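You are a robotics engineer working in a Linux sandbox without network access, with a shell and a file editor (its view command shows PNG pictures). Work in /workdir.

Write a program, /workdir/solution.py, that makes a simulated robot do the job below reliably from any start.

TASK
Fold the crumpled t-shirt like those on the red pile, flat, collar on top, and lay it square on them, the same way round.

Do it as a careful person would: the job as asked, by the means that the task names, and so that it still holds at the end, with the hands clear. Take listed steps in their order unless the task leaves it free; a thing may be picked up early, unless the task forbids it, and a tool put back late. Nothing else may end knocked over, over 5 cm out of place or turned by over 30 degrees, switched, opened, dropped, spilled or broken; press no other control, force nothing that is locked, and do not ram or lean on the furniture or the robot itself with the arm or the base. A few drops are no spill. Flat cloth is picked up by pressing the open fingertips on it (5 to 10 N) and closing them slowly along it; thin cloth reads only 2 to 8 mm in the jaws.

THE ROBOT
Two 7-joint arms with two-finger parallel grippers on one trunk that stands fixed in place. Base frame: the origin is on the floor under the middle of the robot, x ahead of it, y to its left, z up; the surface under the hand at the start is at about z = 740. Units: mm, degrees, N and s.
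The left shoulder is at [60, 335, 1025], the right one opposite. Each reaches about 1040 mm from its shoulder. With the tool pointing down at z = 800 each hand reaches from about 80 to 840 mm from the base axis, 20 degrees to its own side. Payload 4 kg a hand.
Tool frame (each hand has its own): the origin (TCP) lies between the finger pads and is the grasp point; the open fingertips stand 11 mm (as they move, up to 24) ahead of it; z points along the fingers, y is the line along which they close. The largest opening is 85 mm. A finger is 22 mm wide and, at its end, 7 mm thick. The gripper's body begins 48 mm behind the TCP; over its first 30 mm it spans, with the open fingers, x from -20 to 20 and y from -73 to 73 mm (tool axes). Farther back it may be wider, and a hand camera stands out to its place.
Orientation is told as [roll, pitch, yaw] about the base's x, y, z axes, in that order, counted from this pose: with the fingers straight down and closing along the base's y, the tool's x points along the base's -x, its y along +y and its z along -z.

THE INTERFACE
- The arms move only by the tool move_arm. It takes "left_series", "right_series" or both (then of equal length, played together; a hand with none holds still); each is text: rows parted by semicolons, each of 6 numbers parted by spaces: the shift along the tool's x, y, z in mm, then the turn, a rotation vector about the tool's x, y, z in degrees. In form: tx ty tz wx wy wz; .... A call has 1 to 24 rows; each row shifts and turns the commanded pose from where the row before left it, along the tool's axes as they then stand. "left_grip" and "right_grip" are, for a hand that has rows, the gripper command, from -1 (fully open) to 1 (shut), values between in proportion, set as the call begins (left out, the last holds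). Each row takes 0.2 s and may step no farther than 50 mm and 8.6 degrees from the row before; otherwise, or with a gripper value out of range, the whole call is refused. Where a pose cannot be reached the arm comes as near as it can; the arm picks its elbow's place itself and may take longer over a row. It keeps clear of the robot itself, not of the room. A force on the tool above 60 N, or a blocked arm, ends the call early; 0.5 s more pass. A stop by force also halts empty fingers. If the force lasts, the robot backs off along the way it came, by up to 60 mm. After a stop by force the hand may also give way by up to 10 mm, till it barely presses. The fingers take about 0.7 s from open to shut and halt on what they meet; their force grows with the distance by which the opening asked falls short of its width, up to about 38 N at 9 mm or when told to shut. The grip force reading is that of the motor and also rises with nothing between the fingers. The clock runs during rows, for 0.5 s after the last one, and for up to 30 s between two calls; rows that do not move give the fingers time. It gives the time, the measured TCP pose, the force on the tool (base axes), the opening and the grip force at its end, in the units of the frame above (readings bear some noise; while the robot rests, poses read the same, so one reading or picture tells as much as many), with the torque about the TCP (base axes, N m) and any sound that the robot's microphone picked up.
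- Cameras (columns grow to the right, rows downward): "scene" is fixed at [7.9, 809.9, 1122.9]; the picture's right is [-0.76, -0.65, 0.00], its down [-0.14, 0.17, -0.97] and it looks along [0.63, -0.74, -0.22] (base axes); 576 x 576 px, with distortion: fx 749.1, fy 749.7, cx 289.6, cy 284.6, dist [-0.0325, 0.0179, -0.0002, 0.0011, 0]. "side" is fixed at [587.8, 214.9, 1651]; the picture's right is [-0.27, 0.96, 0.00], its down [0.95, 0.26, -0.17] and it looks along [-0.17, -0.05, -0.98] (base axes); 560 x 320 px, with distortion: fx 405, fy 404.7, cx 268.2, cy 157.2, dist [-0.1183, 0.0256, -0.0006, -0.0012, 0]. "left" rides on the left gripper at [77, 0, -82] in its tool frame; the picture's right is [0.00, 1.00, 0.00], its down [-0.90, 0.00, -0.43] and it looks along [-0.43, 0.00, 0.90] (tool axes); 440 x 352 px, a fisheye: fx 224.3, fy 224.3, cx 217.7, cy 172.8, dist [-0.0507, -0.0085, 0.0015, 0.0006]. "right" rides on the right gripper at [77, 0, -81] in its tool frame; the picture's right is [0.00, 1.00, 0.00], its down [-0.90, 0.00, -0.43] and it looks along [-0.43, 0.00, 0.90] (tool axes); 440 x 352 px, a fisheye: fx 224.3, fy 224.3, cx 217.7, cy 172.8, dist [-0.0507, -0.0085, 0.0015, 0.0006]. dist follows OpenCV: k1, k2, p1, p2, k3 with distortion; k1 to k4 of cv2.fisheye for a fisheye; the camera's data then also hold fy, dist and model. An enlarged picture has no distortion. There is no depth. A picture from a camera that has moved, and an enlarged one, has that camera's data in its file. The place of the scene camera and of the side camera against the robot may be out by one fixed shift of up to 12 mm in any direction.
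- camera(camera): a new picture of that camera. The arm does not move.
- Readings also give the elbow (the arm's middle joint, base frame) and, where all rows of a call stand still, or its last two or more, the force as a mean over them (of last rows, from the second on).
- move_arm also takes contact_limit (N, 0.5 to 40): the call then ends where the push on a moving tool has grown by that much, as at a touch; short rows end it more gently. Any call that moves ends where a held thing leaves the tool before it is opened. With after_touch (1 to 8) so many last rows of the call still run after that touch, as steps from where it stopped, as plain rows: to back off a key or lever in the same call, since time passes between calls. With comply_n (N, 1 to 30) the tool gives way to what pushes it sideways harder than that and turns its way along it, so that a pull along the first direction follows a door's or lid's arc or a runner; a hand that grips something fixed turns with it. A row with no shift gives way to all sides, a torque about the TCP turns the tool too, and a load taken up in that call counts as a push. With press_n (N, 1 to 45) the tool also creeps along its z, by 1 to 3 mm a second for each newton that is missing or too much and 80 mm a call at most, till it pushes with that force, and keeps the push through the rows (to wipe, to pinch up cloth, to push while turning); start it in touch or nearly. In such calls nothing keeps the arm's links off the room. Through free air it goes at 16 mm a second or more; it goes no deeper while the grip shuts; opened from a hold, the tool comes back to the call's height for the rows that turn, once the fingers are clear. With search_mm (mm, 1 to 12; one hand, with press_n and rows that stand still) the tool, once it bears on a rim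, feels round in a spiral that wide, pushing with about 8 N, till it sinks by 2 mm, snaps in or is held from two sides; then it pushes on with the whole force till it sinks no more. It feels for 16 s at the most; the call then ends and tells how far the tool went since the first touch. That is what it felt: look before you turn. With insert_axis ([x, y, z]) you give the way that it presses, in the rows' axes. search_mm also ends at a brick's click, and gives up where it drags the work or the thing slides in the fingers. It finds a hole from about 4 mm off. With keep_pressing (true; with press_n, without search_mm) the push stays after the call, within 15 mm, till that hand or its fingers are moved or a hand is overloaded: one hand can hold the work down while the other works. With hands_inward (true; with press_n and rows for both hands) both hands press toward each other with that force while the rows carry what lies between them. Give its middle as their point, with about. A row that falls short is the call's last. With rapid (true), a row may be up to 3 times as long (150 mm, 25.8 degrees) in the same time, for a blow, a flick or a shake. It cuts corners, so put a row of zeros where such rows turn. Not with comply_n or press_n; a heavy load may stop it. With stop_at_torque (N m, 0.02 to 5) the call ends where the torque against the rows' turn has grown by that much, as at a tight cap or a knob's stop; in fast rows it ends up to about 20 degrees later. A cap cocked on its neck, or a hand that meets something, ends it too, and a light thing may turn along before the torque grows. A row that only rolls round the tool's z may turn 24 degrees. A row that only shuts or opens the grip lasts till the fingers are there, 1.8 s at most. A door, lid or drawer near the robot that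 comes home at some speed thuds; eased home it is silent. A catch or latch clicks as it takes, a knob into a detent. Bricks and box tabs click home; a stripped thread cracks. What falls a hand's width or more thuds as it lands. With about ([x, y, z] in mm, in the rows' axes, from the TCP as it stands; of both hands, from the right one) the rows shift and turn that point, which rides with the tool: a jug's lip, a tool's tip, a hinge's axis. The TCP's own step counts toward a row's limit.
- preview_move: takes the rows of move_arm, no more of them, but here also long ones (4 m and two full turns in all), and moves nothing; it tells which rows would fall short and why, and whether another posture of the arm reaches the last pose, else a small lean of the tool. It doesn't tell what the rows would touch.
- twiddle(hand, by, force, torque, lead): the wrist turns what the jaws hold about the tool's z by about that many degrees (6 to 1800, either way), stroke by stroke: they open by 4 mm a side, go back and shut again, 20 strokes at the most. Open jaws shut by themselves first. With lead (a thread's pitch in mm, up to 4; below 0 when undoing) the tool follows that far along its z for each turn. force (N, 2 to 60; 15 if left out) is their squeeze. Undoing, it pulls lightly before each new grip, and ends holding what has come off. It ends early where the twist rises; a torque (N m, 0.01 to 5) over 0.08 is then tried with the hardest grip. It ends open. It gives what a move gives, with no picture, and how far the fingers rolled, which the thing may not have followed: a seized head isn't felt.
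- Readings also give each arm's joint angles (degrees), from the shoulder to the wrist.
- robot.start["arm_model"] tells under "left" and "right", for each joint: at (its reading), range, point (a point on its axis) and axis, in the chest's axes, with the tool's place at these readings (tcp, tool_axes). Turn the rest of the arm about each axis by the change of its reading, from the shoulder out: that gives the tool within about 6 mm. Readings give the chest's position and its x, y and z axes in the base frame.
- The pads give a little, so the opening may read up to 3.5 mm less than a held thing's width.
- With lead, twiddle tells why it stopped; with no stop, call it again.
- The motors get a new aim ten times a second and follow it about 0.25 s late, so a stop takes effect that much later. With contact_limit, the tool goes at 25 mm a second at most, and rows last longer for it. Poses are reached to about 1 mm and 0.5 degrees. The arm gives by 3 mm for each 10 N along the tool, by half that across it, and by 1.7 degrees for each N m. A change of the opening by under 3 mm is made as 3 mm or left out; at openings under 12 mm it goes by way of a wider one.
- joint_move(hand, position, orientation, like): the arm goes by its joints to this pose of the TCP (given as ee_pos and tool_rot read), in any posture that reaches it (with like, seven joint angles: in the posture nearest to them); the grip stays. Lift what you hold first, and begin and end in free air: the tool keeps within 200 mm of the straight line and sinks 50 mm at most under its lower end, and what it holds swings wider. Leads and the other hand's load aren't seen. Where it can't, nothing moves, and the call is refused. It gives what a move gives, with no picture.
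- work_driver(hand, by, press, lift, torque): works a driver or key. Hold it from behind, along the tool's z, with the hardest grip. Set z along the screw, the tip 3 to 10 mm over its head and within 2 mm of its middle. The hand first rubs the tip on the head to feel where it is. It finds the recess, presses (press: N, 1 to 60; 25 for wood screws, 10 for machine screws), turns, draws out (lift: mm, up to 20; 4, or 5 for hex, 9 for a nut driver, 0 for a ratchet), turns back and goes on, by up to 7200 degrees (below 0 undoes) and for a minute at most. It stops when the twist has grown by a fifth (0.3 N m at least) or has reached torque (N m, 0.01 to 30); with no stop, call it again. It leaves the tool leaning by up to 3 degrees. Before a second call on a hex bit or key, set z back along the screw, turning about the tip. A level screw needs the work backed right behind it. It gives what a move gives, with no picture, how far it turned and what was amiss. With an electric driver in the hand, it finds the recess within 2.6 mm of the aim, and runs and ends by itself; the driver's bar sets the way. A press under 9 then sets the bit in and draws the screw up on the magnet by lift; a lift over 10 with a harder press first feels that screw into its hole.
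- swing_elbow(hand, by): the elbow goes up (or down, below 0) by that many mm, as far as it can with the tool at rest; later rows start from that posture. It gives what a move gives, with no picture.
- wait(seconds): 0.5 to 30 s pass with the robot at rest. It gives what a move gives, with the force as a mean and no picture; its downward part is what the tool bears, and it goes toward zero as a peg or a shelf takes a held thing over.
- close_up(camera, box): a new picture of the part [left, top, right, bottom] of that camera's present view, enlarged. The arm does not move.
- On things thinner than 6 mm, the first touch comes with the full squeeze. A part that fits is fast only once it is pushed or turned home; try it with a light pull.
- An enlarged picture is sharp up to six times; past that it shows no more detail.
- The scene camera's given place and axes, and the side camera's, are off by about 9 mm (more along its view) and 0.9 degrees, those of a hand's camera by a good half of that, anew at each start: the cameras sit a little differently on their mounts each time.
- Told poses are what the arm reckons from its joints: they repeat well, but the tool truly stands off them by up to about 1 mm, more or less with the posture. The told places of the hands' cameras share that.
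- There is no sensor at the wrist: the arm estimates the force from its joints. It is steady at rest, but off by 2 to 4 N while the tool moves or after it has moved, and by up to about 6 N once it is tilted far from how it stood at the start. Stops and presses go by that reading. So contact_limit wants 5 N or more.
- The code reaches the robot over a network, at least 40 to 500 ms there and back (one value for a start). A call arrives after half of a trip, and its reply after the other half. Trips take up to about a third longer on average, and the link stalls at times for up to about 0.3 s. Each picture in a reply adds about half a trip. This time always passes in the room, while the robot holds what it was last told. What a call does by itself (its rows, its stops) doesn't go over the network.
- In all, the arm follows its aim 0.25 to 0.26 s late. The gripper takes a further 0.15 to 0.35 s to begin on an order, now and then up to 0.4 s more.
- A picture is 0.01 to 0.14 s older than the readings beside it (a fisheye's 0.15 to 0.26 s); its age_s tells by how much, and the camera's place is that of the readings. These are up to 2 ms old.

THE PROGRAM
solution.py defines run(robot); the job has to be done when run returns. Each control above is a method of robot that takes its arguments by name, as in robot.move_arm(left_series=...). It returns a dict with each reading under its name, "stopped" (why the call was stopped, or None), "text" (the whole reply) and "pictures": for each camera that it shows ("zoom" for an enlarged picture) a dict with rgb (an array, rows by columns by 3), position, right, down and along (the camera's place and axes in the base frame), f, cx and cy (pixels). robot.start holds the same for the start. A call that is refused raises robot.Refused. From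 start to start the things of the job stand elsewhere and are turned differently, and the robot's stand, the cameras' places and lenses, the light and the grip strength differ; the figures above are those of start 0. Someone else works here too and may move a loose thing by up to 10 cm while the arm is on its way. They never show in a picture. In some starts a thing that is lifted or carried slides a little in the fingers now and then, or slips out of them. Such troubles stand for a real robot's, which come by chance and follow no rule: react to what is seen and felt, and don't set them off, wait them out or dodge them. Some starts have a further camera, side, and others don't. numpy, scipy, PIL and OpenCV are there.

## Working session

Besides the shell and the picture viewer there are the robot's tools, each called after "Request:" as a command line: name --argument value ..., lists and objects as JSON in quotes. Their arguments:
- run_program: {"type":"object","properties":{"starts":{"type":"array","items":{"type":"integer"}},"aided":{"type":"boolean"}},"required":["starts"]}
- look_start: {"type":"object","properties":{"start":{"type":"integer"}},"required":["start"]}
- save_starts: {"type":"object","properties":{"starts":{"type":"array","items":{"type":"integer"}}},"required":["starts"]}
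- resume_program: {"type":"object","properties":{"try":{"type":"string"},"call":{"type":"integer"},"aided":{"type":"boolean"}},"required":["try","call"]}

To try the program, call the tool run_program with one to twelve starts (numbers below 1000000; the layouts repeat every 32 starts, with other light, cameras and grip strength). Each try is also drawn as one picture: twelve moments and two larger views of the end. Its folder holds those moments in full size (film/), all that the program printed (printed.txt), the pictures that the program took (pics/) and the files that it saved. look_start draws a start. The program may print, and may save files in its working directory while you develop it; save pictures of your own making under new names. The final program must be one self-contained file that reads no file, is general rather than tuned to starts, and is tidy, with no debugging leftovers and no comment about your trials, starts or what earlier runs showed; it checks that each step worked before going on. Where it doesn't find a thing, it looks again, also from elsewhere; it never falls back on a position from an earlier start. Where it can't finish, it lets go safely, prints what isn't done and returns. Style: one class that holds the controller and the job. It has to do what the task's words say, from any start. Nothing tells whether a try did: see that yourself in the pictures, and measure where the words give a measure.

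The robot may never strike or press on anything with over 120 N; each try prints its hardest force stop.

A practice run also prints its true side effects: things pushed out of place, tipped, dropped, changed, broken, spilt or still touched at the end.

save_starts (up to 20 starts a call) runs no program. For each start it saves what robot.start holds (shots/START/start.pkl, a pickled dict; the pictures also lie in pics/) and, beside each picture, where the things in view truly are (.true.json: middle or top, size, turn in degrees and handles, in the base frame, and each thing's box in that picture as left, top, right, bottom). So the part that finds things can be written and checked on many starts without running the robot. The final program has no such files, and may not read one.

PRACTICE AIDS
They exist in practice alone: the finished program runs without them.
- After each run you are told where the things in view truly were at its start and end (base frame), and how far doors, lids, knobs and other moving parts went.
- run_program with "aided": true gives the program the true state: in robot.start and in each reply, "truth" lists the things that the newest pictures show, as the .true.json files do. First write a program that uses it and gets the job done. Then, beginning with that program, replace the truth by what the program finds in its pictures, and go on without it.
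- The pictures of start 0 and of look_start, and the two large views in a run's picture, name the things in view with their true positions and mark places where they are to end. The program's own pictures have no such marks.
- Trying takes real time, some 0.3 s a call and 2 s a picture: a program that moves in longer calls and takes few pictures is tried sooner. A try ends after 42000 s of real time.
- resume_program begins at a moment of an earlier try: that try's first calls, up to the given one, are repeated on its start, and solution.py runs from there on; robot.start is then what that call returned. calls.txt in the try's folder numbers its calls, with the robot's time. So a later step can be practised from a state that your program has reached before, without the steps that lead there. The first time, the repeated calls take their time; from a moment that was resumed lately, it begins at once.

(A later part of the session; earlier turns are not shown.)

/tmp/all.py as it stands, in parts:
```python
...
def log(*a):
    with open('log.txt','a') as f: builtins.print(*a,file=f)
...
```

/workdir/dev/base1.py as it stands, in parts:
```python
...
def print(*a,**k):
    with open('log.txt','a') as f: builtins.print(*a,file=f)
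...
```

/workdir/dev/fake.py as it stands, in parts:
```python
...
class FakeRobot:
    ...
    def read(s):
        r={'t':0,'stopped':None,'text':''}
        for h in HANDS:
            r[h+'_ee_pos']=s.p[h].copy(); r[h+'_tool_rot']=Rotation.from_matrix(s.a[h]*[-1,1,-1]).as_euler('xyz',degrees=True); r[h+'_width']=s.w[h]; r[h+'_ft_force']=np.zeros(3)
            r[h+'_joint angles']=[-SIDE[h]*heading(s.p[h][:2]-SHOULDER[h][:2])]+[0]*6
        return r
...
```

View /workdir/dev/v.png

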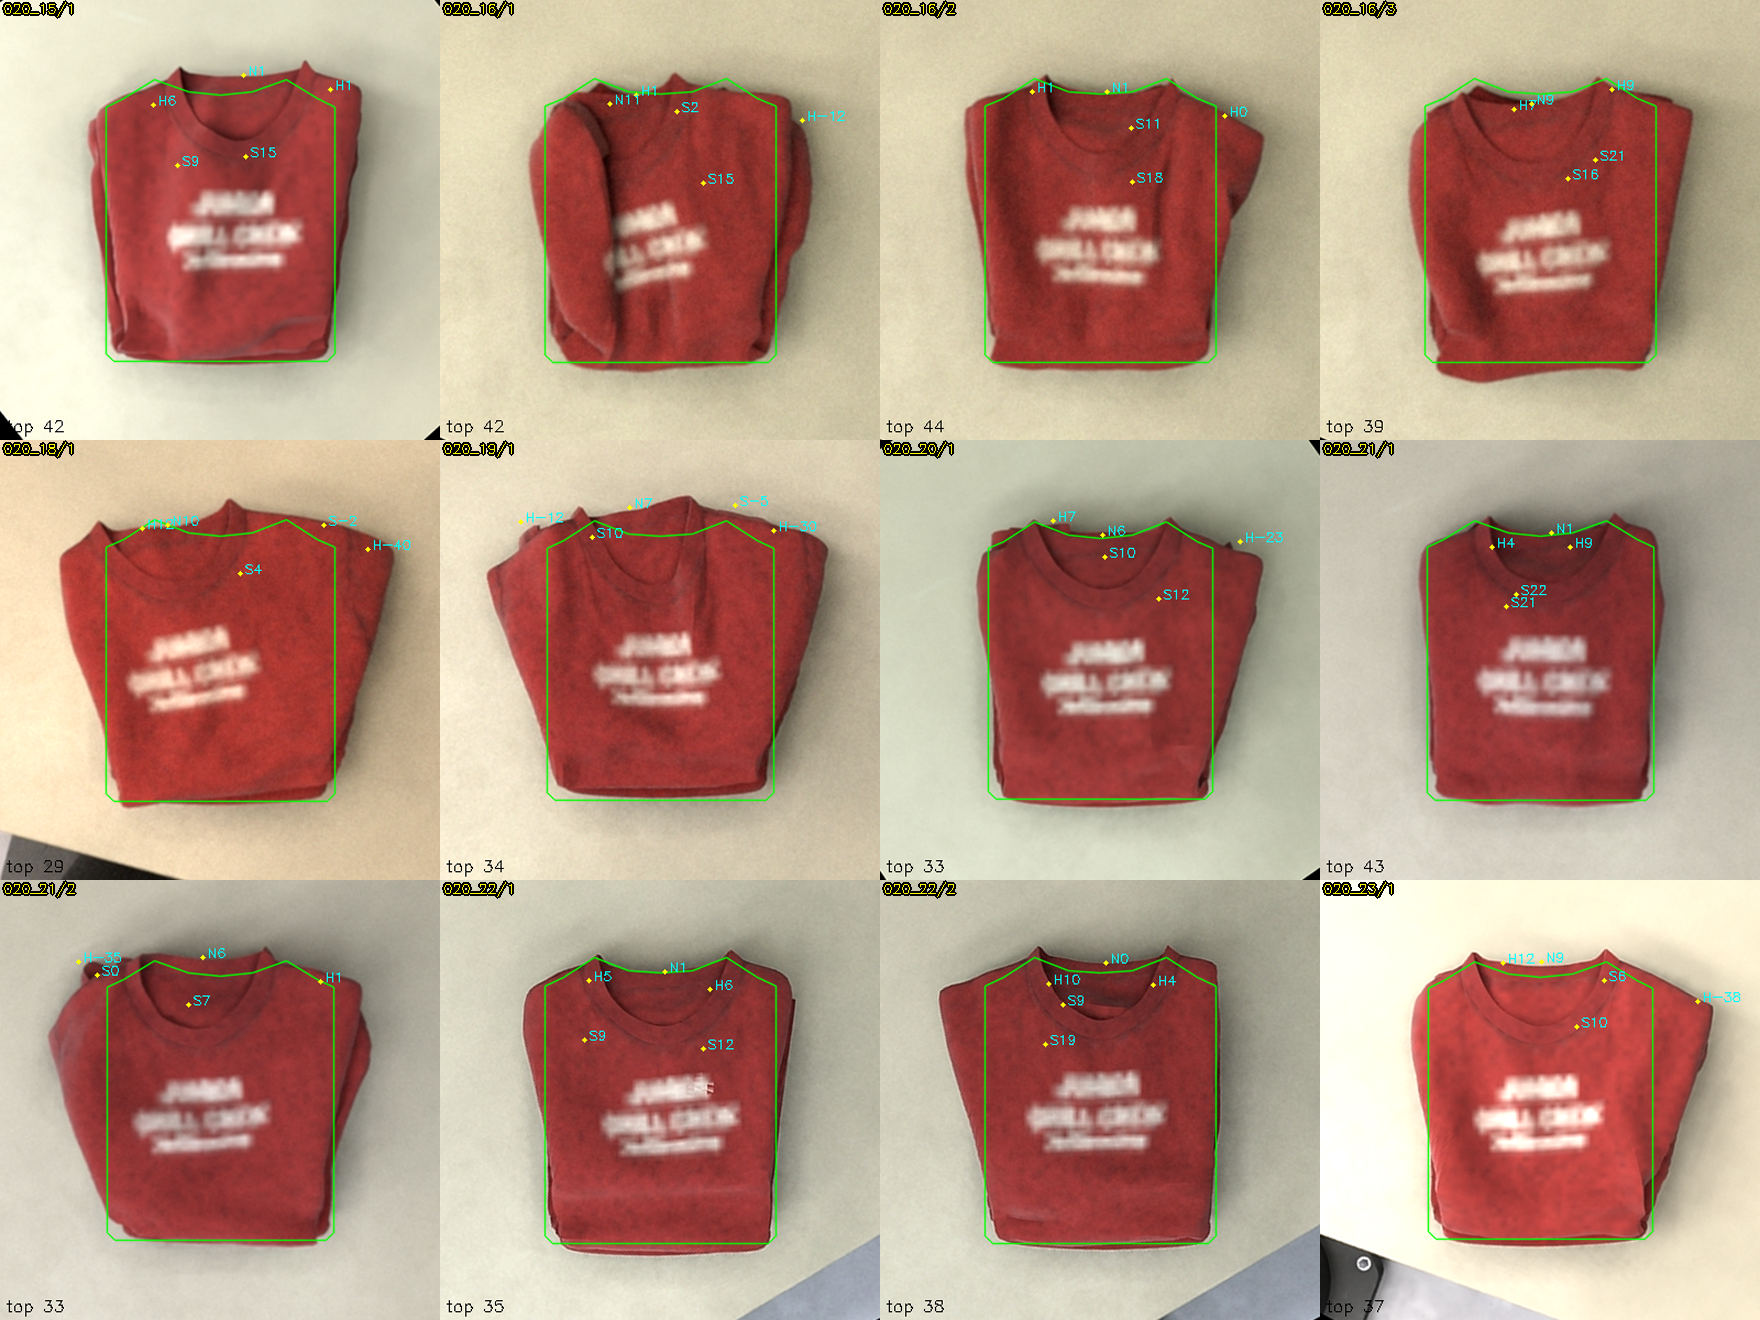

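View /workdir/dev/v1.png

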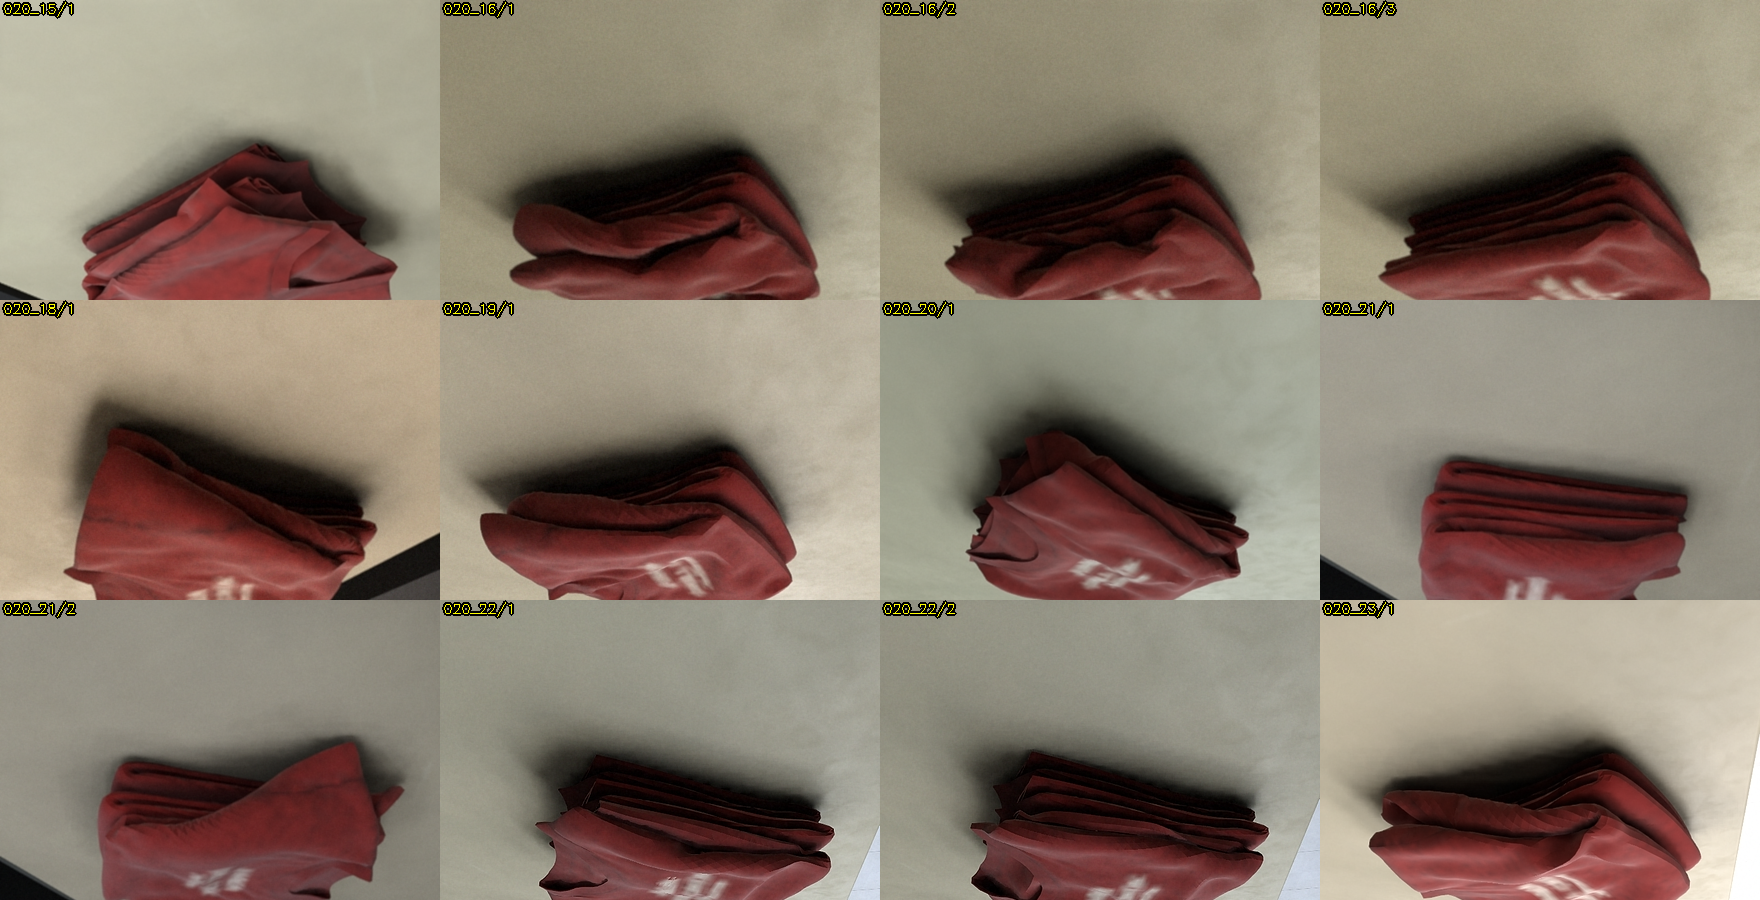

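```bash
cd /workdir; python3 - <<'E'
import re,glob
for d in sorted(glob.glob('runs/020_start*')):
    L=open(d+'/log.txt').read().split('\n')
    for i,l in enumerate(L):
        if '* OP half' in l:
            fit=[x for x in L[:i] if '* fit' in x][-1]; print(d[-2:],fit[8:110])
            for x in L[i+1:i+30]:
                if 'FINAL' in x: print('      ',x[4:130],x[-14:]); break
                if 'trouble' in x: print('      ',x); break
                if 'preview' in x: print(x[:250])
                if re.search(r'pinch>grip|fold>lay_down \d',x): print('        ',re.sub(r' q\[.*?\]','',x[8:200]+x[200:]))
E
```

```text
15 [747.9 428.6  19.3] {-1: -193, 1: 95} body [1.9 2.5 7.1 7.1] print 4396 [  2.9 123.8]
         #179 t=479.3 pinch>pinch>grip 1r  L[471,542,740,108,34,-1] F[0.5,-0.6,0.5] w0.0 R[507,439,743,-69,-41,14] F[-2.3,-1.9,3.6] w2.1
         #182 t=484.4 pinch>pinch>grip 1r  L[469,542,740,108,34,0] F[-0.2,-4.0,7.9] w0.0
         #183 t=486.5 pinch>pinch>grip 1r  L[469,542,740,108,34,0] F[2.0,-1.8,0.8] w35.9 R[508,439,745,-69,-41,14] F[-2.8,-3.2,3.7] w36.4
         * trouble a pinch missed the cloth
15 [740.  417.8  19.5] {-1: 62, 1: 94} body [ 1.2  1.8  4.5 10.7] print 4232 [  9.9 118.7]
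         #417 t=1186.7 pinch>pinch>grip 1r  L[506,413,743,109,0,0] F[0.2,-1.6,7.8] w3.9 R[541,305,742,-72,-23,3] F[-3.6,-1.5,7.6] w4.4
         #418 t=1193.2 fold>lay_down 24r  L[541,146,925,101,1,-6] F[1.2,-1.2,2.2] w3.9 R[576,40,922,-72,-2,15] F[-1.8,-2.3,-1.1] w3.6
         #419 t=1195.2 fold>lay_down 5r  L[428,109,831,94,2,-19] F[1.0,-1.6,1.1] w3.9 R[461,2,832,-72,-1,23] F[0.7,0.1,1.5] w3.6
         #420 t=1199.5 fold>lay_down 2r  L[365,89,788,88,4,-31] F[1.2,-3.5,2.9] w3.6 R[401,-16,789,-72,-1,36] F[0.5,-2.1,6.1] w3.9
         #422 t=1203.4 fold>lay_down 2r  L[342,82,842,83,3,-22] F[3.1,-1.5,-0.2] w23.7 R[375,-26,840,-72,0,25] F[-0.2,-2.1,0.3] w23.9
       FINAL 1 {'ize is off': 0.86, 'es are off': 0.67, 'the middle': 0.55, 'lies askew': 0.21, 'sticks out': 0.96} pile [575.4  98.8 76 par 0 56 36
16 [777.7 175.7  18. ] {-1: 73, 1: 83} body [ 1.7  3.   8.3 23.9] print 4336 [ -2.8 120.3]
         #160 t=411.8 pinch>pinch>grip 1r  L[546,163,744,-47,5,2] F[0.1,1.2,9.8] w6.4 R[580,59,743,-88,-15,-2] F[0.9,1.1,7.9] w6.4
         #161 t=417.7 fold>lay_down 24r  L[737,-269,1024,-60,48,14] F[2.8,2.1,1.1] w6.4 R[759,-378,1030,-88,12,18] F[-2.0,4.0,0.3] w6.0
         #162 t=421.7 fold>lay_down 13r  L[563,-403,834,-76,21,56] F[3.1,2.7,0.2] w6.0 R[581,-514,833,-74,-4,52] F[0.5,3.3,2.1] w5.3
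         #163 t=426.0 fold>lay_down 2r  L[495,-416,787,-85,13,63] F[4.1,1.8,2.7] w6.0 R[517,-525,788,-79,-7,56] F[1.4,3.0,3.2] w5.3
         #165 t=429.2 fold>lay_down 3r  L[472,-419,840,-86,13,47] F[0.9,3.2,0.9] w23.9 R[492,-530,842,-76,-6,68] F[2.0,0.9,1.6] w23.9
       FINAL 1 {'ize is off': 1.13, 'es are off': 1.04, 'the middle': 0.32, 'lies askew': 0.28, 'sticks out': 1.07} pile [ 707.4 -434 76 par 0 56 50
16 [703.1 172.2  48.7] {-1: 76, 1: 85} body [1.6 2.6 4.9 5.8] print 4120 [  1.9 120.6]
         #267 t=695.4 pinch>pinch>grip 1r  L[510,42,744,-40,18,-1] F[2.9,2.4,10.2] w6.4 R[593,-30,743,-40,-8,1] F[-0.1,0.3,6.7] w4.8
         #268 t=701.3 fold>lay_down 24r  L[720,-284,1024,-42,52,-33] F[3.1,0.5,-0.7] w5.3 R[753,-385,1027,-73,34,3] F[-1.6,4.5,0.8] w4.8
         #269 t=707.2 fold>lay_down 19r  L[562,-400,833,-70,25,60] F[4.2,0.9,0.8] w4.8 R[578,-514,831,-71,-1,66] F[1.2,3.6,1.5] w4.8
         #270 t=711.5 fold>lay_down 2r  L[494,-415,788,-83,15,66] F[4.7,2.3,1.8] w4.8 R[513,-524,788,-78,-9,65] F[1.7,1.7,2.5] w4.8
         #272 t=717.4 fold>lay_down 2r  L[472,-418,841,-84,13,71] F[3.8,2.3,0.7] w23.7 R[489,-530,841,-92,-14,62] F[-0.1,3.5,2.1] w23.7
       FINAL 2 {'ize is off': 1.67, 'es are off': 1.51, 'the middle': 0.39, 'lies askew': 0.02, 'sticks out': 2.59} pile [ 705.7 -437 76 par 3 56 50
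16 [723.8 -12.1   1.1] {-1: 79, 1: 79} body [1.2 1.8 2.7 4.6] print 4584 [ -2.6 121.5]
         #412 t=1088.8 pinch>pinch>grip 1r  L[498,49,744,92,6,-1] F[0.8,1.3,9.0] w6.4 R[501,-80,743,-89,-5,1] F[-0.5,2.9,9.4] w5.5
         #413 t=1094.5 fold>lay_down 24r  L[745,-366,1003,78,-12,-62] F[4.8,-0.6,-0.1] w5.3 R[767,-495,1004,-82,1,13] F[-1.2,5.1,2.2] w5.3
         #414 t=1097.5 fold>lay_down 9r  L[559,-391,830,71,-3,-37] F[3.9,0.8,1.2] w5.3 R[579,-523,832,-83,12,23] F[-0.3,4.4,2.4] w5.3
         #415 t=1101.8 fold>lay_down 2r  L[493,-405,791,68,1,-34] F[4.2,-0.2,3.7] w5.3 R[515,-535,789,-87,15,35] F[0.2,5.4,5.5] w5.3
         #417 t=1105.7 fold>lay_down 2r  L[469,-409,841,63,2,-33] F[1.4,1.5,0.2] w24.4 R[488,-539,839,-84,14,25] F[-0.4,1.1,0.9] w23.9
       FINAL 3 {'ize is off': 1.18, 'es are off': 1.08, 'the middle': 0.71, 'lies askew': 0.7, 'sticks out': 1.94} pile [ 705.  -436. 76 par 0 66 50
18 [702.7 409.5  32.4] {-1: 89, 1: 74} body [ 2.7  4.8 10.7 14.7] print 3924 [ -1.6 122. ]
      preview left hand would fall short: row 11 (row 11: the arm would meet the robot's body; short by 32.0 mm and 6.0 degrees; another posture of the arm reaches the last pose)
         * trouble the arms would fall short
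18 [675.  557.2  52.3] {-1: 87, 1: 75} body [1.9 2.8 5.2 6.3] print 4012 [ -0.4 120.9]
         #347 t=857.0 pinch>pinch>grip 1r  L[493,418,744,-38,3,0] F[2.3,-2.4,5.3] w6.0 R[597,338,744,-67,-32,16] F[1.0,-0.4,10.2] w3.3
         #348 t=863.3 fold>lay_down 24r  L[559,95,1030,-75,10,-16] F[1.6,-0.4,-1.8] w5.1 R[602,-23,1030,-68,-16,30] F[1.2,1.8,1.7] w2.4
         #349 t=866.9 fold>lay_down 14r  L[376,-16,834,-73,5,7] F[0.4,-1.1,-1.2] w5.1 R[410,-145,834,-73,-11,16] F[1.7,1.8,1.5] w2.1
         #350 t=871.1 fold>lay_down 2r  L[312,-34,791,-73,4,20] F[1.7,-1.6,0.7] w5.1 R[347,-161,790,-70,-9,8] F[0.1,1.0,3.3] w2.1
         #352 t=873.6 fold>lay_down 2r  L[288,-41,844,-74,4,14] F[0.7,-1.0,-1.1] w24.0 R[323,-168,844,-71,-8,7] F[0.0,-0.3,1.8] w24.0
       FINAL 1 {'ize is off': 2.93, 'es are off': 1.93, 'the middle': 1.14, 'lies askew': 1.0, 'sticks out': 2.99} pile [524.2 -44.7  78 par 0 66 50
18 [690.  361.4  23.1] {-1: 97, 1: 78} body [ 1.3  2.   7.  19.3] print 3924 [ -1.4 126.2]
      preview left hand would fall short: row 8, 9, 11, 12, 13, 15 (row 8: the arm would meet the other arm; short by 35.0 mm and 10.0 degrees; no clear posture reaches the last pose from here; it does with the tool turned by [2.0, -12.0, -9.0] degre
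         * trouble the arms would fall short
19 [663.9 144.7  23.4] {-1: 77, 1: 77} body [1.6 3.5 6.  9.8] print 4404 [ -6.1 120.9]
         #323 t=814.9 pinch>pinch>grip 1r  L[439,108,744,-78,19,6] F[-3.2,1.6,8.1] w3.6 R[485,7,743,-80,-3,-6] F[0.6,0.4,6.1] w2.3
         #324 t=821.5 fold>lay_down 24r  L[612,-206,966,-63,11,29] F[-0.7,1.2,-0.4] w3.3 R[658,-309,967,-62,-12,10] F[-1.5,2.6,-0.2] w2.3
         #325 t=823.6 fold>lay_down 7r  L[463,-272,836,-66,7,33] F[-1.1,1.4,-1.8] w3.3 R[508,-374,837,-62,-14,28] F[-1.7,1.0,0.8] w2.3
         #326 t=828.2 fold>lay_down 2r  L[403,-300,792,-68,3,31] F[-1.4,-1.0,1.4] w3.3 R[449,-403,792,-62,-16,33] F[-1.0,1.1,1.8] w2.3
         #328 t=830.7 fold>lay_down 2r  L[381,-310,846,-61,5,25] F[-0.4,0.3,-0.9] w24.4 R[427,-412,845,-60,-16,19] F[-0.8,1.6,1.2] w24.4
       FINAL 1 {'ize is off': 3.15, 'es are off': 1.95, 'the middle': 0.37, 'lies askew': 0.14, 'sticks out': 2.15} pile [ 608.2 -268 80 par 0 56 36
20 [904.4 206.3  14.1] {-1: 74, 1: 81} body [1.3 1.9 3.9 6.8] print 4520 [ -0.8 118.3]
         #354 t=991.1 pinch>pinch>grip 1r  L[679,210,744,106,-3,0] F[-0.1,0.9,6.8] w6.8 R[705,103,744,-81,-16,5] F[2.3,-0.8,3.8] w6.4
         #355 t=997.9 fold>lay_down 24r  L[889,-219,1029,72,-14,-68] F[2.7,0.6,-6.4] w6.0 R[845,-319,1031,-114,4,40] F[1.1,0.4,-1.7] w5.2
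         #356 t=1000.9 fold>lay_down 11r  L[736,-197,834,62,-4,-45] F[4.6,-1.5,-4.9] w6.0 R[682,-296,833,-122,14,-8] F[1.4,0.9,1.3] w4.8
         #357 t=1006.8 fold>lay_down 6r  L[678,-167,789,61,-3,-41] F[2.7,0.9,-0.9] w6.4 R[625,-266,792,-118,4,28] F[1.2,0.7,2.8] w4.8
         #359 t=1010.0 fold>lay_down 2r  L[657,-155,845,62,-3,-29] F[2.0,-0.7,-4.3] w24.4 R[604,-254,843,-117,3,20] F[0.5,-0.3,-0.6] w24.0
       FINAL 1 {'ize is off': 1.45, 'es are off': 1.58, 'the middle': 0.29, 'lies askew': 0.06, 'sticks out': 1.9} pile [ 826.  -310. 78 par 0 56 50
21 [ 751.8 -260.6  -18. ] {1: 86, -1: 71} body [2.2 2.8 3.9 7. ] print 4068 [  9.5 117.9]
         #211 t=479.6 pinch>pinch>grip 1r  L[559,-133,743,73,-18,0] F[-2.3,0.5,5.3] w5.1 R[526,-239,743,72,5,0] F[0.9,-0.5,7.4] w5.1
         #212 t=485.9 fold>lay_down 24r  L[650,148,928,64,-14,-14] F[-0.9,0.3,-1.4] w4.9 R[601,46,929,66,9,-7] F[-0.1,1.0,1.2] w5.1
         #213 t=487.6 fold>lay_down 5r  L[541,198,835,63,-14,-24] F[0.2,0.6,1.7] w4.9 R[495,97,835,66,9,-18] F[-0.6,0.6,1.2] w5.1
         #214 t=492.2 fold>lay_down 2r  L[482,225,790,62,-14,-34] F[-0.7,1.2,1.9] w4.9 R[436,124,790,66,8,-31] F[0.9,-0.4,2.5] w5.1
         #216 t=495.3 fold>lay_down 2r  L[460,235,844,64,-13,-31] F[-1.1,2.0,-0.3] w24.0 R[414,134,844,67,9,-21] F[-0.8,1.0,0.4] w24.0
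       FINAL 1 {'ize is off': 0.27, 'es are off': 0.19, 'the middle': 0.13, 'lies askew': 0.24, 'sticks out': 0.67} pile [641.7  90.1 78 par 3 56 50
21 [ 751.2 -251.7  -19.2] {1: 66, -1: 91} body [1.9 2.9 4.  5.6] print 4428 [ -5.6 118.9]
         #363 t=809.1 pinch>pinch>grip 1r  L[559,-129,743,61,-9,8] F[0.3,-0.8,4.2] w3.5 R[517,-252,742,71,7,-1] F[0.5,0.5,9.0] w6.5
         #364 t=815.6 fold>lay_down 24r  L[656,157,927,61,-10,-13] F[-0.8,0.2,-0.9] w3.2 R[598,38,928,63,3,-10] F[0.1,0.8,0.2] w5.9
         #365 t=817.6 fold>lay_down 5r  L[547,207,835,63,-12,-21] F[0.3,0.8,-1.0] w3.2 R[492,86,834,65,-1,-23] F[0.9,0.5,0.0] w4.3
         #366 t=821.7 fold>lay_down 2r  L[486,235,790,63,-11,-33] F[-0.2,0.7,0.5] w3.2 R[432,116,791,66,1,-37] F[0.4,-0.2,2.2] w4.3
         #368 t=824.9 fold>lay_down 2r  L[465,245,845,63,-11,-24] F[0.3,1.1,-2.6] w24.0 R[410,125,845,65,1,-26] F[-0.6,-0.3,1.6] w23.5
       FINAL 2 {'ize is off': 2.48, 'es are off': 1.79, 'the middle': 0.81, 'lies askew': 0.75, 'sticks out': 1.39} pile [642.9  90.7 78 par 0 66 50
22 [773.5 -53.5 -11.3] {-1: 76, 1: 84} body [1.1 1.9 3.5 8.2] print 4248 [ -6.6 119.9]
         #224 t=493.8 pinch>pinch>grip 1r  L[565,59,742,-102,7,0] F[0.2,-0.2,7.3] w7.1 R[540,-70,743,-97,-9,0] F[0.8,-3.1,5.2] w7.1
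         #225 t=499.9 fold>lay_down 24r  L[647,-388,1005,-120,4,50] F[-0.2,-1.5,2.1] w6.1 R[581,-501,1007,-122,-11,52] F[1.7,-4.2,-1.6] w6.7
         #226 t=502.8 fold>lay_down 8r  L[481,-291,832,-119,2,8] F[0.8,-0.5,1.8] w5.7 R[415,-404,832,-120,-12,13] F[1.2,-1.3,0.7] w6.7
         #227 t=506.5 fold>lay_down 2r  L[427,-258,793,-122,0,-3] F[2.8,-2.4,6.4] w5.7 R[358,-371,789,-121,-13,-1] F[3.4,-2.3,6.7] w7.1
         #229 t=510.3 fold>lay_down 2r  L[402,-243,836,-120,-1,-6] F[1.2,0.5,0.2] w24.4 R[335,-357,838,-128,-13,-4] F[-0.5,0.9,0.1] w23.9
       FINAL 1 {'ize is off': 0.75, 'es are off': 0.49, 'the middle': 0.43, 'lies askew': 0.04, 'sticks out': 1.18} pile [ 567.9 -418 76 par 0 66 50
22 [687.5  44.3  11. ] {-1: 77, 1: 88} body [1.1 1.7 2.5 3.6] print 4380 [  3.3 120. ]
         #407 t=926.6 pinch>pinch>grip 1r  L[456,61,744,91,-1,0] F[1.3,1.3,9.8] w3.6 R[476,-49,744,-79,-2,1] F[-1.2,-0.6,7.6] w4.8
         #408 t=935.4 fold>lay_down 24r  L[630,-394,1022,55,-4,-48] F[-0.7,0.2,1.7] w3.1 R[580,-486,1028,-120,-1,1] F[-1.2,0.0,0.4] w4.8
         #409 t=938.2 fold>lay_down 10r  L[468,-292,832,62,-5,-5] F[0.6,-1.0,-0.5] w3.1 R[411,-390,833,-120,-1,14] F[-0.1,-1.1,-0.3] w4.4
         #410 t=942.4 fold>lay_down 4r  L[411,-260,789,59,-4,-32] F[1.6,-0.4,2.7] w3.1 R[356,-357,790,-122,8,8] F[1.6,-1.3,6.3] w4.8
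         #412 t=945.5 fold>lay_down 2r  L[390,-247,843,59,-4,-23] F[-0.6,0.7,0.1] w24.4 R[331,-344,839,-121,8,7] F[-1.6,-2.2,-1.9] w23.5
       FINAL 2 {'ize is off': 1.07, 'es are off': 1.39, 'the middle': 0.15, 'lies askew': 0.2, 'sticks out': 2.58} pile [ 560.3 -412. 76 par 0 56 36
23 [763.2 -33.6   3.4] {-1: 65, 1: 90} body [0.9 1.6 3.  5.1] print 4196 [  7.9 118.7]
         #300 t=740.8 pinch>pinch>grip 1r  L[541,21,744,-86,-11,-2] F[-1.0,-1.5,6.8] w4.4 R[547,-89,744,-89,-44,1] F[2.8,-0.2,8.1] w4.0
         #301 t=747.0 fold>lay_down 24r  L[590,-304,943,-69,21,25] F[0.5,-1.5,-3.9] w3.6 R[628,-408,948,-69,-2,9] F[1.3,1.0,-0.3] w3.6
         #302 t=749.6 fold>lay_down 6r  L[461,-351,833,-69,12,37] F[-1.5,-0.9,-3.1] w3.6 R[498,-456,834,-66,-9,21] F[1.0,0.5,-0.2] w3.6
         #303 t=753.6 fold>lay_down 3r  L[398,-373,793,-73,11,30] F[2.5,-0.5,0.9] w3.6 R[435,-479,791,-67,-11,37] F[1.4,1.8,1.8] w3.6
         #305 t=756.7 fold>lay_down 3r  L[375,-381,844,-59,17,20] F[-1.3,-0.1,-1.9] w23.5 R[413,-487,844,-69,-11,24] F[0.0,1.2,-0.9] w23.5
       FINAL 1 {'ize is off': 1.94, 'es are off': 1.95, 'the middle': 0.27, 'lies askew': 0.31, 'sticks out': 2.62} pile [ 604.3 -358 78 par 0 56 36
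23 [813.9  80.8   9.8] {-1: 63, 1: 85} body [ 1.3  2.7  7.5 13.2] print 3740 [ 10.6 120.9]
      preview left hand would fall short: row 9 (row 9: the arm would meet the other arm; short by 37.0 mm and 3.0 degrees; no clear posture reaches the last pose from here)
         * trouble the arms would fall short
```

```bash
cd /workdir && ls && wc -l dev/src/*.py && cat dev/src/a_head.py
```

```text
__pycache__
dev
pics
runs
shots
solution.py
start0
  231 dev/src/a_head.py
  243 dev/src/b_see.py
  376 dev/src/c_ctl.py
  197 dev/src/d_job.py
  200 dev/src/e_job.py
   10 dev/src/f_run.py
   87 dev/src/y_dev.py
 1344 total
"""Folds a crumpled t-shirt like those on the pile and lays it square on them.

The shirt is hung up and laid out again until it lies flat with its print up. Then both sides
are tucked under, and it is picked up across its middle, which halves it, and laid on the pile.

A hand pose is six numbers: the place of the fingertips, then yaw (the side that the hand's
camera is on), pitch (about the closing line) and roll, in degrees. A frame is a place on the
table and a heading; its coordinates run to the left of that heading and back against it.
"""
import itertools
from contextlib import suppress

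import cv2
import numpy as np
from scipy import ndimage, optimize
from scipy.spatial.transform import Rotation

HANDS = ("left", "right")
OTHER = {"left": "right", "right": "left"}
SIDE = {"left": 1, "right": -1}
TABLE = 740.0
MOST_PINCHES = 60


# Plane geometry

def unit(degrees):
    a = np.radians(degrees)
    return np.stack([np.cos(a), np.sin(a)], -1)


def heading(v):
    return np.degrees(np.arctan2(v[..., 1], v[..., 0]))


def wrap(degrees, period=360):
    return (degrees + period / 2) % period - period / 2


def length(v):
    return np.linalg.norm(v, axis=-1)


def place(frame, points):
    """A frame's coordinates as places on the table."""
    points = np.asarray(points, float)
    return frame[..., :2] + points[..., :1] * unit(frame[..., 2] + 90) - points[..., 1:2] * unit(frame[..., 2])


def within(frame, points):
    """Places on the table in a frame's coordinates."""
    return (points - frame[:2]) @ np.stack([unit(frame[2] + 90), -unit(frame[2])], -1)


def alike(frames, frame):
    return (length(frames[:, :2] - frame[:2]) < 70) & (np.abs(wrap(frames[:, 2] - frame[2])) < 15)


def box_distance(points, low, high):
    """The distance of points from a box, negative inside it."""
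    beyond = np.maximum(low - points, points - high)
    return length(np.maximum(beyond, 0)) + np.minimum(beyond.max(-1), 0)


def mirrored(half):
    half = np.array(half, float)
    return np.vstack([half, np.c_[-half[::-1, 0], half[::-1, 1:]]])


def resample(polygon, spacing):
    ring = np.vstack([polygon, polygon[:1]])
    run = np.r_[0, np.cumsum(length(np.diff(ring, axis=0)))]
    at = np.linspace(0, run[-1], int(run[-1] / spacing), endpoint=False)
    return np.stack([np.interp(at, run, ring[:, k]) for k in (0, 1)], -1)


# The arms

SHOULDER = {"left": np.array([60.0, 335.0, 1025.0]), "right": np.array([60.0, -335.0, 1025.0])}
UPPER_ARM, FOREARM, HAND_LENGTH, FINGERTIP = 420.0, 315.0, 309.5, 24.0
# Balls that cover a hand, the fingers last: place in the tool's axes, and radius.
HAND_BALLS = np.array([(0, 0, -245, 46), (0, 0, -185, 46), (0, 0, -130, 44), (0, 35, -70, 32),
                       (0, -35, -70, 32), (77, 0, -90, 28), (58, 22, -175, 26),
                       (58, -22, -175, 26), (0, 0, -10, 22)], float)
RADII = np.r_[55, 62, 68, 62, 56, 52, 50, HAND_BALLS[:, 3]]
MOST_STRAIN = 4
# The degrees by which yaw, pitch and roll may readily differ at each pose of a lay.
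NEAT_GIVE = np.array([(20, 40, 10), (12, 40, 0), (25, 40, 30), (25, 50, 40), (25, 50, 40), (20, 40, 30),
                      (15, 30, 15), (30, 40, 40)], float)
LOOSE_GIVE = np.array([(30, 40, 10), (25, 40, 0), (50, 40, 30)] + [(90, 50, 50)] * 3 + [(90, 35, 30), (90, 40, 40)], float)


def tip_offset(axes):
    """From the TCP to the point under the fingertips that is level with their lowest edge."""
    offset = FINGERTIP * axes[..., 2]
    offset[..., 2] -= 11 * np.abs(axes[..., 2, 0]) + 4 * np.abs(axes[..., 2, 1])
    return offset


def tool_frame(pose):
    """The TCP and the tool's axes (as columns) of one hand pose or of many."""
    pose = np.asarray(pose, float)
    angles = pose[..., [3, 5, 4]].reshape(-1, 3) * [1, 1, -1]
    axes = Rotation.from_euler("ZXY", angles, degrees=True).as_matrix() * [1, -1, -1]
    axes = axes.reshape(pose.shape[:-1] + (3, 3))
    return pose[..., :3] - tip_offset(axes), axes


def arm_model(hand, pose, clearance):
    """Ball centres along an arm, and by how far it is past its own limits and the room's."""
    tcp, axes = tool_frame(pose)
    shoulder = SHOULDER[hand]
    wrist = tcp - HAND_LENGTH * axes[..., 2]
    reach = length(wrist - shoulder)
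    out = (wrist - shoulder) / reach[..., None]
    span = np.clip(reach, 200, UPPER_ARM + FOREARM - 2)[..., None]
    along = (UPPER_ARM ** 2 - FOREARM ** 2 + span ** 2) / (2 * span)
    up = np.array([0, 0, 1.0]) - out * out[..., 2:]
    elbow = shoulder + along * out + np.sqrt(UPPER_ARM ** 2 - along ** 2) * up / length(up)[..., None]
    links = [shoulder + t * (elbow - shoulder) for t in (0.35, 0.7, 1)]
    links += [elbow + t * (wrist - elbow) for t in (0.25, 0.5, 0.75, 1)]
    palm = tcp[..., None, :] + HAND_BALLS[:, :3] @ np.swapaxes(axes, -1, -2)
    forearm = (wrist - elbow) / length(wrist - elbow)[..., None]
    bend = np.degrees(np.arccos(np.clip((forearm * axes[..., 2]).sum(-1), -1, 1)))
    twist = np.abs(wrap(pose[..., 3] - heading(pose[..., :2] - shoulder[:2])))
    lean = np.degrees(np.arccos(np.clip(-axes[..., 2, 2], -1, 1)))
    balls = np.concatenate([np.stack(links, -2), palm], -2)
    crowded = (RADII + 10 - clearance(balls))[..., :-1].max(-1)
    excess = np.stack([(reach - 720) / 2, (300 - reach) / 4, (bend - 106) / 1.5,
                       (twist - 125) / 4, (lean - 65) / 5, crowded / 1.2], -1)
    return balls, np.maximum(excess, 0)


def strain(poses, clearance):
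    """By how far both arms are past their limits or too near each other, at each pose."""
    (left, a), (right, b) = (arm_model(hand, poses[hand], clearance) for hand in HANDS)
    square = ((left ** 2).sum(-1)[..., :, None] + (right ** 2).sum(-1)[..., None, :]
              - 2 * left @ np.swapaxes(right, -1, -2))
    gap = np.sqrt(np.maximum(square, 1)) - RADII[:, None] - RADII
    return np.concatenate([a, b, np.maximum(25 - gap.min(-1), 0) / 4], -1)


def ease(wanted, give, clearance, rounds=12):
    """Turns the hands as little as needed for both arms to follow their tracks.

    wanted and give hold, for each hand, poses and the degrees by which each angle may
    readily differ. Returns the poses, the cost of the changes and the strain that is left.
    """
    base = np.stack([wanted[hand] for hand in HANDS])
    base[..., 3] = np.unwrap(base[..., 3], period=360)
    scale = np.stack([give[hand] for hand in HANDS])
    free = np.flatnonzero(scale > 0)

    def poses_at(x):
        change = np.zeros((len(x), scale.size))
        change[:, free] = x
        change = change.reshape((-1,) + scale.shape) * scale
        return base + np.concatenate([0 * change, change], -1), change

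    def strain_along(poses):
        between = [poses[:, :, :-1] + t * np.diff(poses, axis=2) for t in (1 / 3, 2 / 3)]
        return strain(dict(zip(HANDS, np.swapaxes(np.concatenate([poses] + between, 2), 0, 1))), clearance)

    def residuals(x):
        poses, change = poses_at(x)
        drift = np.diff(change, axis=2) / [30, 18, 30]
        return np.hstack([x, drift.reshape(len(x), -1), strain_along(poses).reshape(len(x), -1)])

    x = np.zeros(len(free))
    for _ in range(rounds):
        r = residuals(x + np.vstack([0 * x, 1e-3 * np.eye(len(x))]))
        jacobian = (r[1:] - r[0]).T / 1e-3
        step = -np.linalg.solve(jacobian.T @ jacobian, jacobian.T @ r[0])
        tries = x + np.array([0, 0.05, 0.15, 0.35, 0.65, 1])[:, None] * step
        costs = (residuals(tries) ** 2).sum(1)
        x = tries[costs.argmin()]
        if costs.min() > 0.995 * costs[0]:
            break
    poses = poses_at(x[None])[0]
    return dict(zip(HANDS, poses[0])), float(costs.min()), float(strain_along(poses).max())


def turned_round(track):
    """The same track with the hand's camera on the other side."""
    return np.asarray(track, float) * [1, 1, 1, 1, -1, -1] + [0, 0, 0, 180, 0, 0]


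def effort_table(heights, yaws):
    """How hard places are to reach, by their distance from the shoulder, height and the hand's yaw."""
    far, high, yaw, lean = np.meshgrid(np.arange(0, 1400, 20), heights, yaws, np.arange(-47, 70, 5), indexing="ij")
    poses = np.stack([60 + far, 335 + 0 * far, TABLE + high, yaw, lean, 0 * far], -1).astype(float)
    excess = arm_model("left", poses, lambda points: points[..., 2] - TABLE)[1]
    return np.minimum((lean / 30) ** 2 + (excess ** 2).sum(-1) / 4, 300).min(-1).squeeze()


CARRY_EFFORT, PINCH_EFFORT = effort_table(np.arange(0, 640, 20), [0]), effort_table([0], np.arange(0, 91, 10))


def effort(tips, yaws=None):
    """A quick estimate of how hard it is to have the given hands at these places and heights.

    With yaws, they are to pinch there, and so can lean in one direction only.
    """
    total = 0
    for hand, tip in tips.items():
        arm = tip[..., :2] - SHOULDER[hand][:2]
        table, index = CARRY_EFFORT, tip[..., 2] / 20
        if yaws is not None:
            table, index = PINCH_EFFORT, np.abs(wrap(yaws[hand] - heading(arm), 180)) / 10
        total += ndimage.map_coordinates(table, [length(arm) / 20, index], order=1, mode="nearest")
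        if OTHER[hand] in tips:
            other = tips[OTHER[hand]][..., :2] - SHOULDER[hand][:2]
            beside = SIDE[hand] * (other[..., 0] * arm[..., 1] - other[..., 1] * arm[..., 0]) / length(arm)
            before = np.clip((length(arm) - length(other)) / 150, 0, 1)
            total += (before * np.maximum(150 + 0.1 * tip[..., 2] - beside, 0) / 35) ** 2
    return total


def shared_effort(frames, points, yaw=None):
    """The effort of two points of each frame, for both ways to share them out; yaw is the frame's own."""
    tips = np.swapaxes(raised(frames, points), 0, 1)
    yaws = None if yaw is None else dict.fromkeys(HANDS, frames[:, 2] + yaw)
    return np.array([effort(dict(zip(order, tips)), yaws) for order in (HANDS, HANDS[::-1])])


def raised(frames, points):
    """Points given as two frame coordinates and a height, in each of many frames."""
    points = np.asarray(points, float)
    flat = place(frames[:, None], points)
    return np.dstack([flat, np.broadcast_to(points[:, 2], flat.shape[:2])])
```

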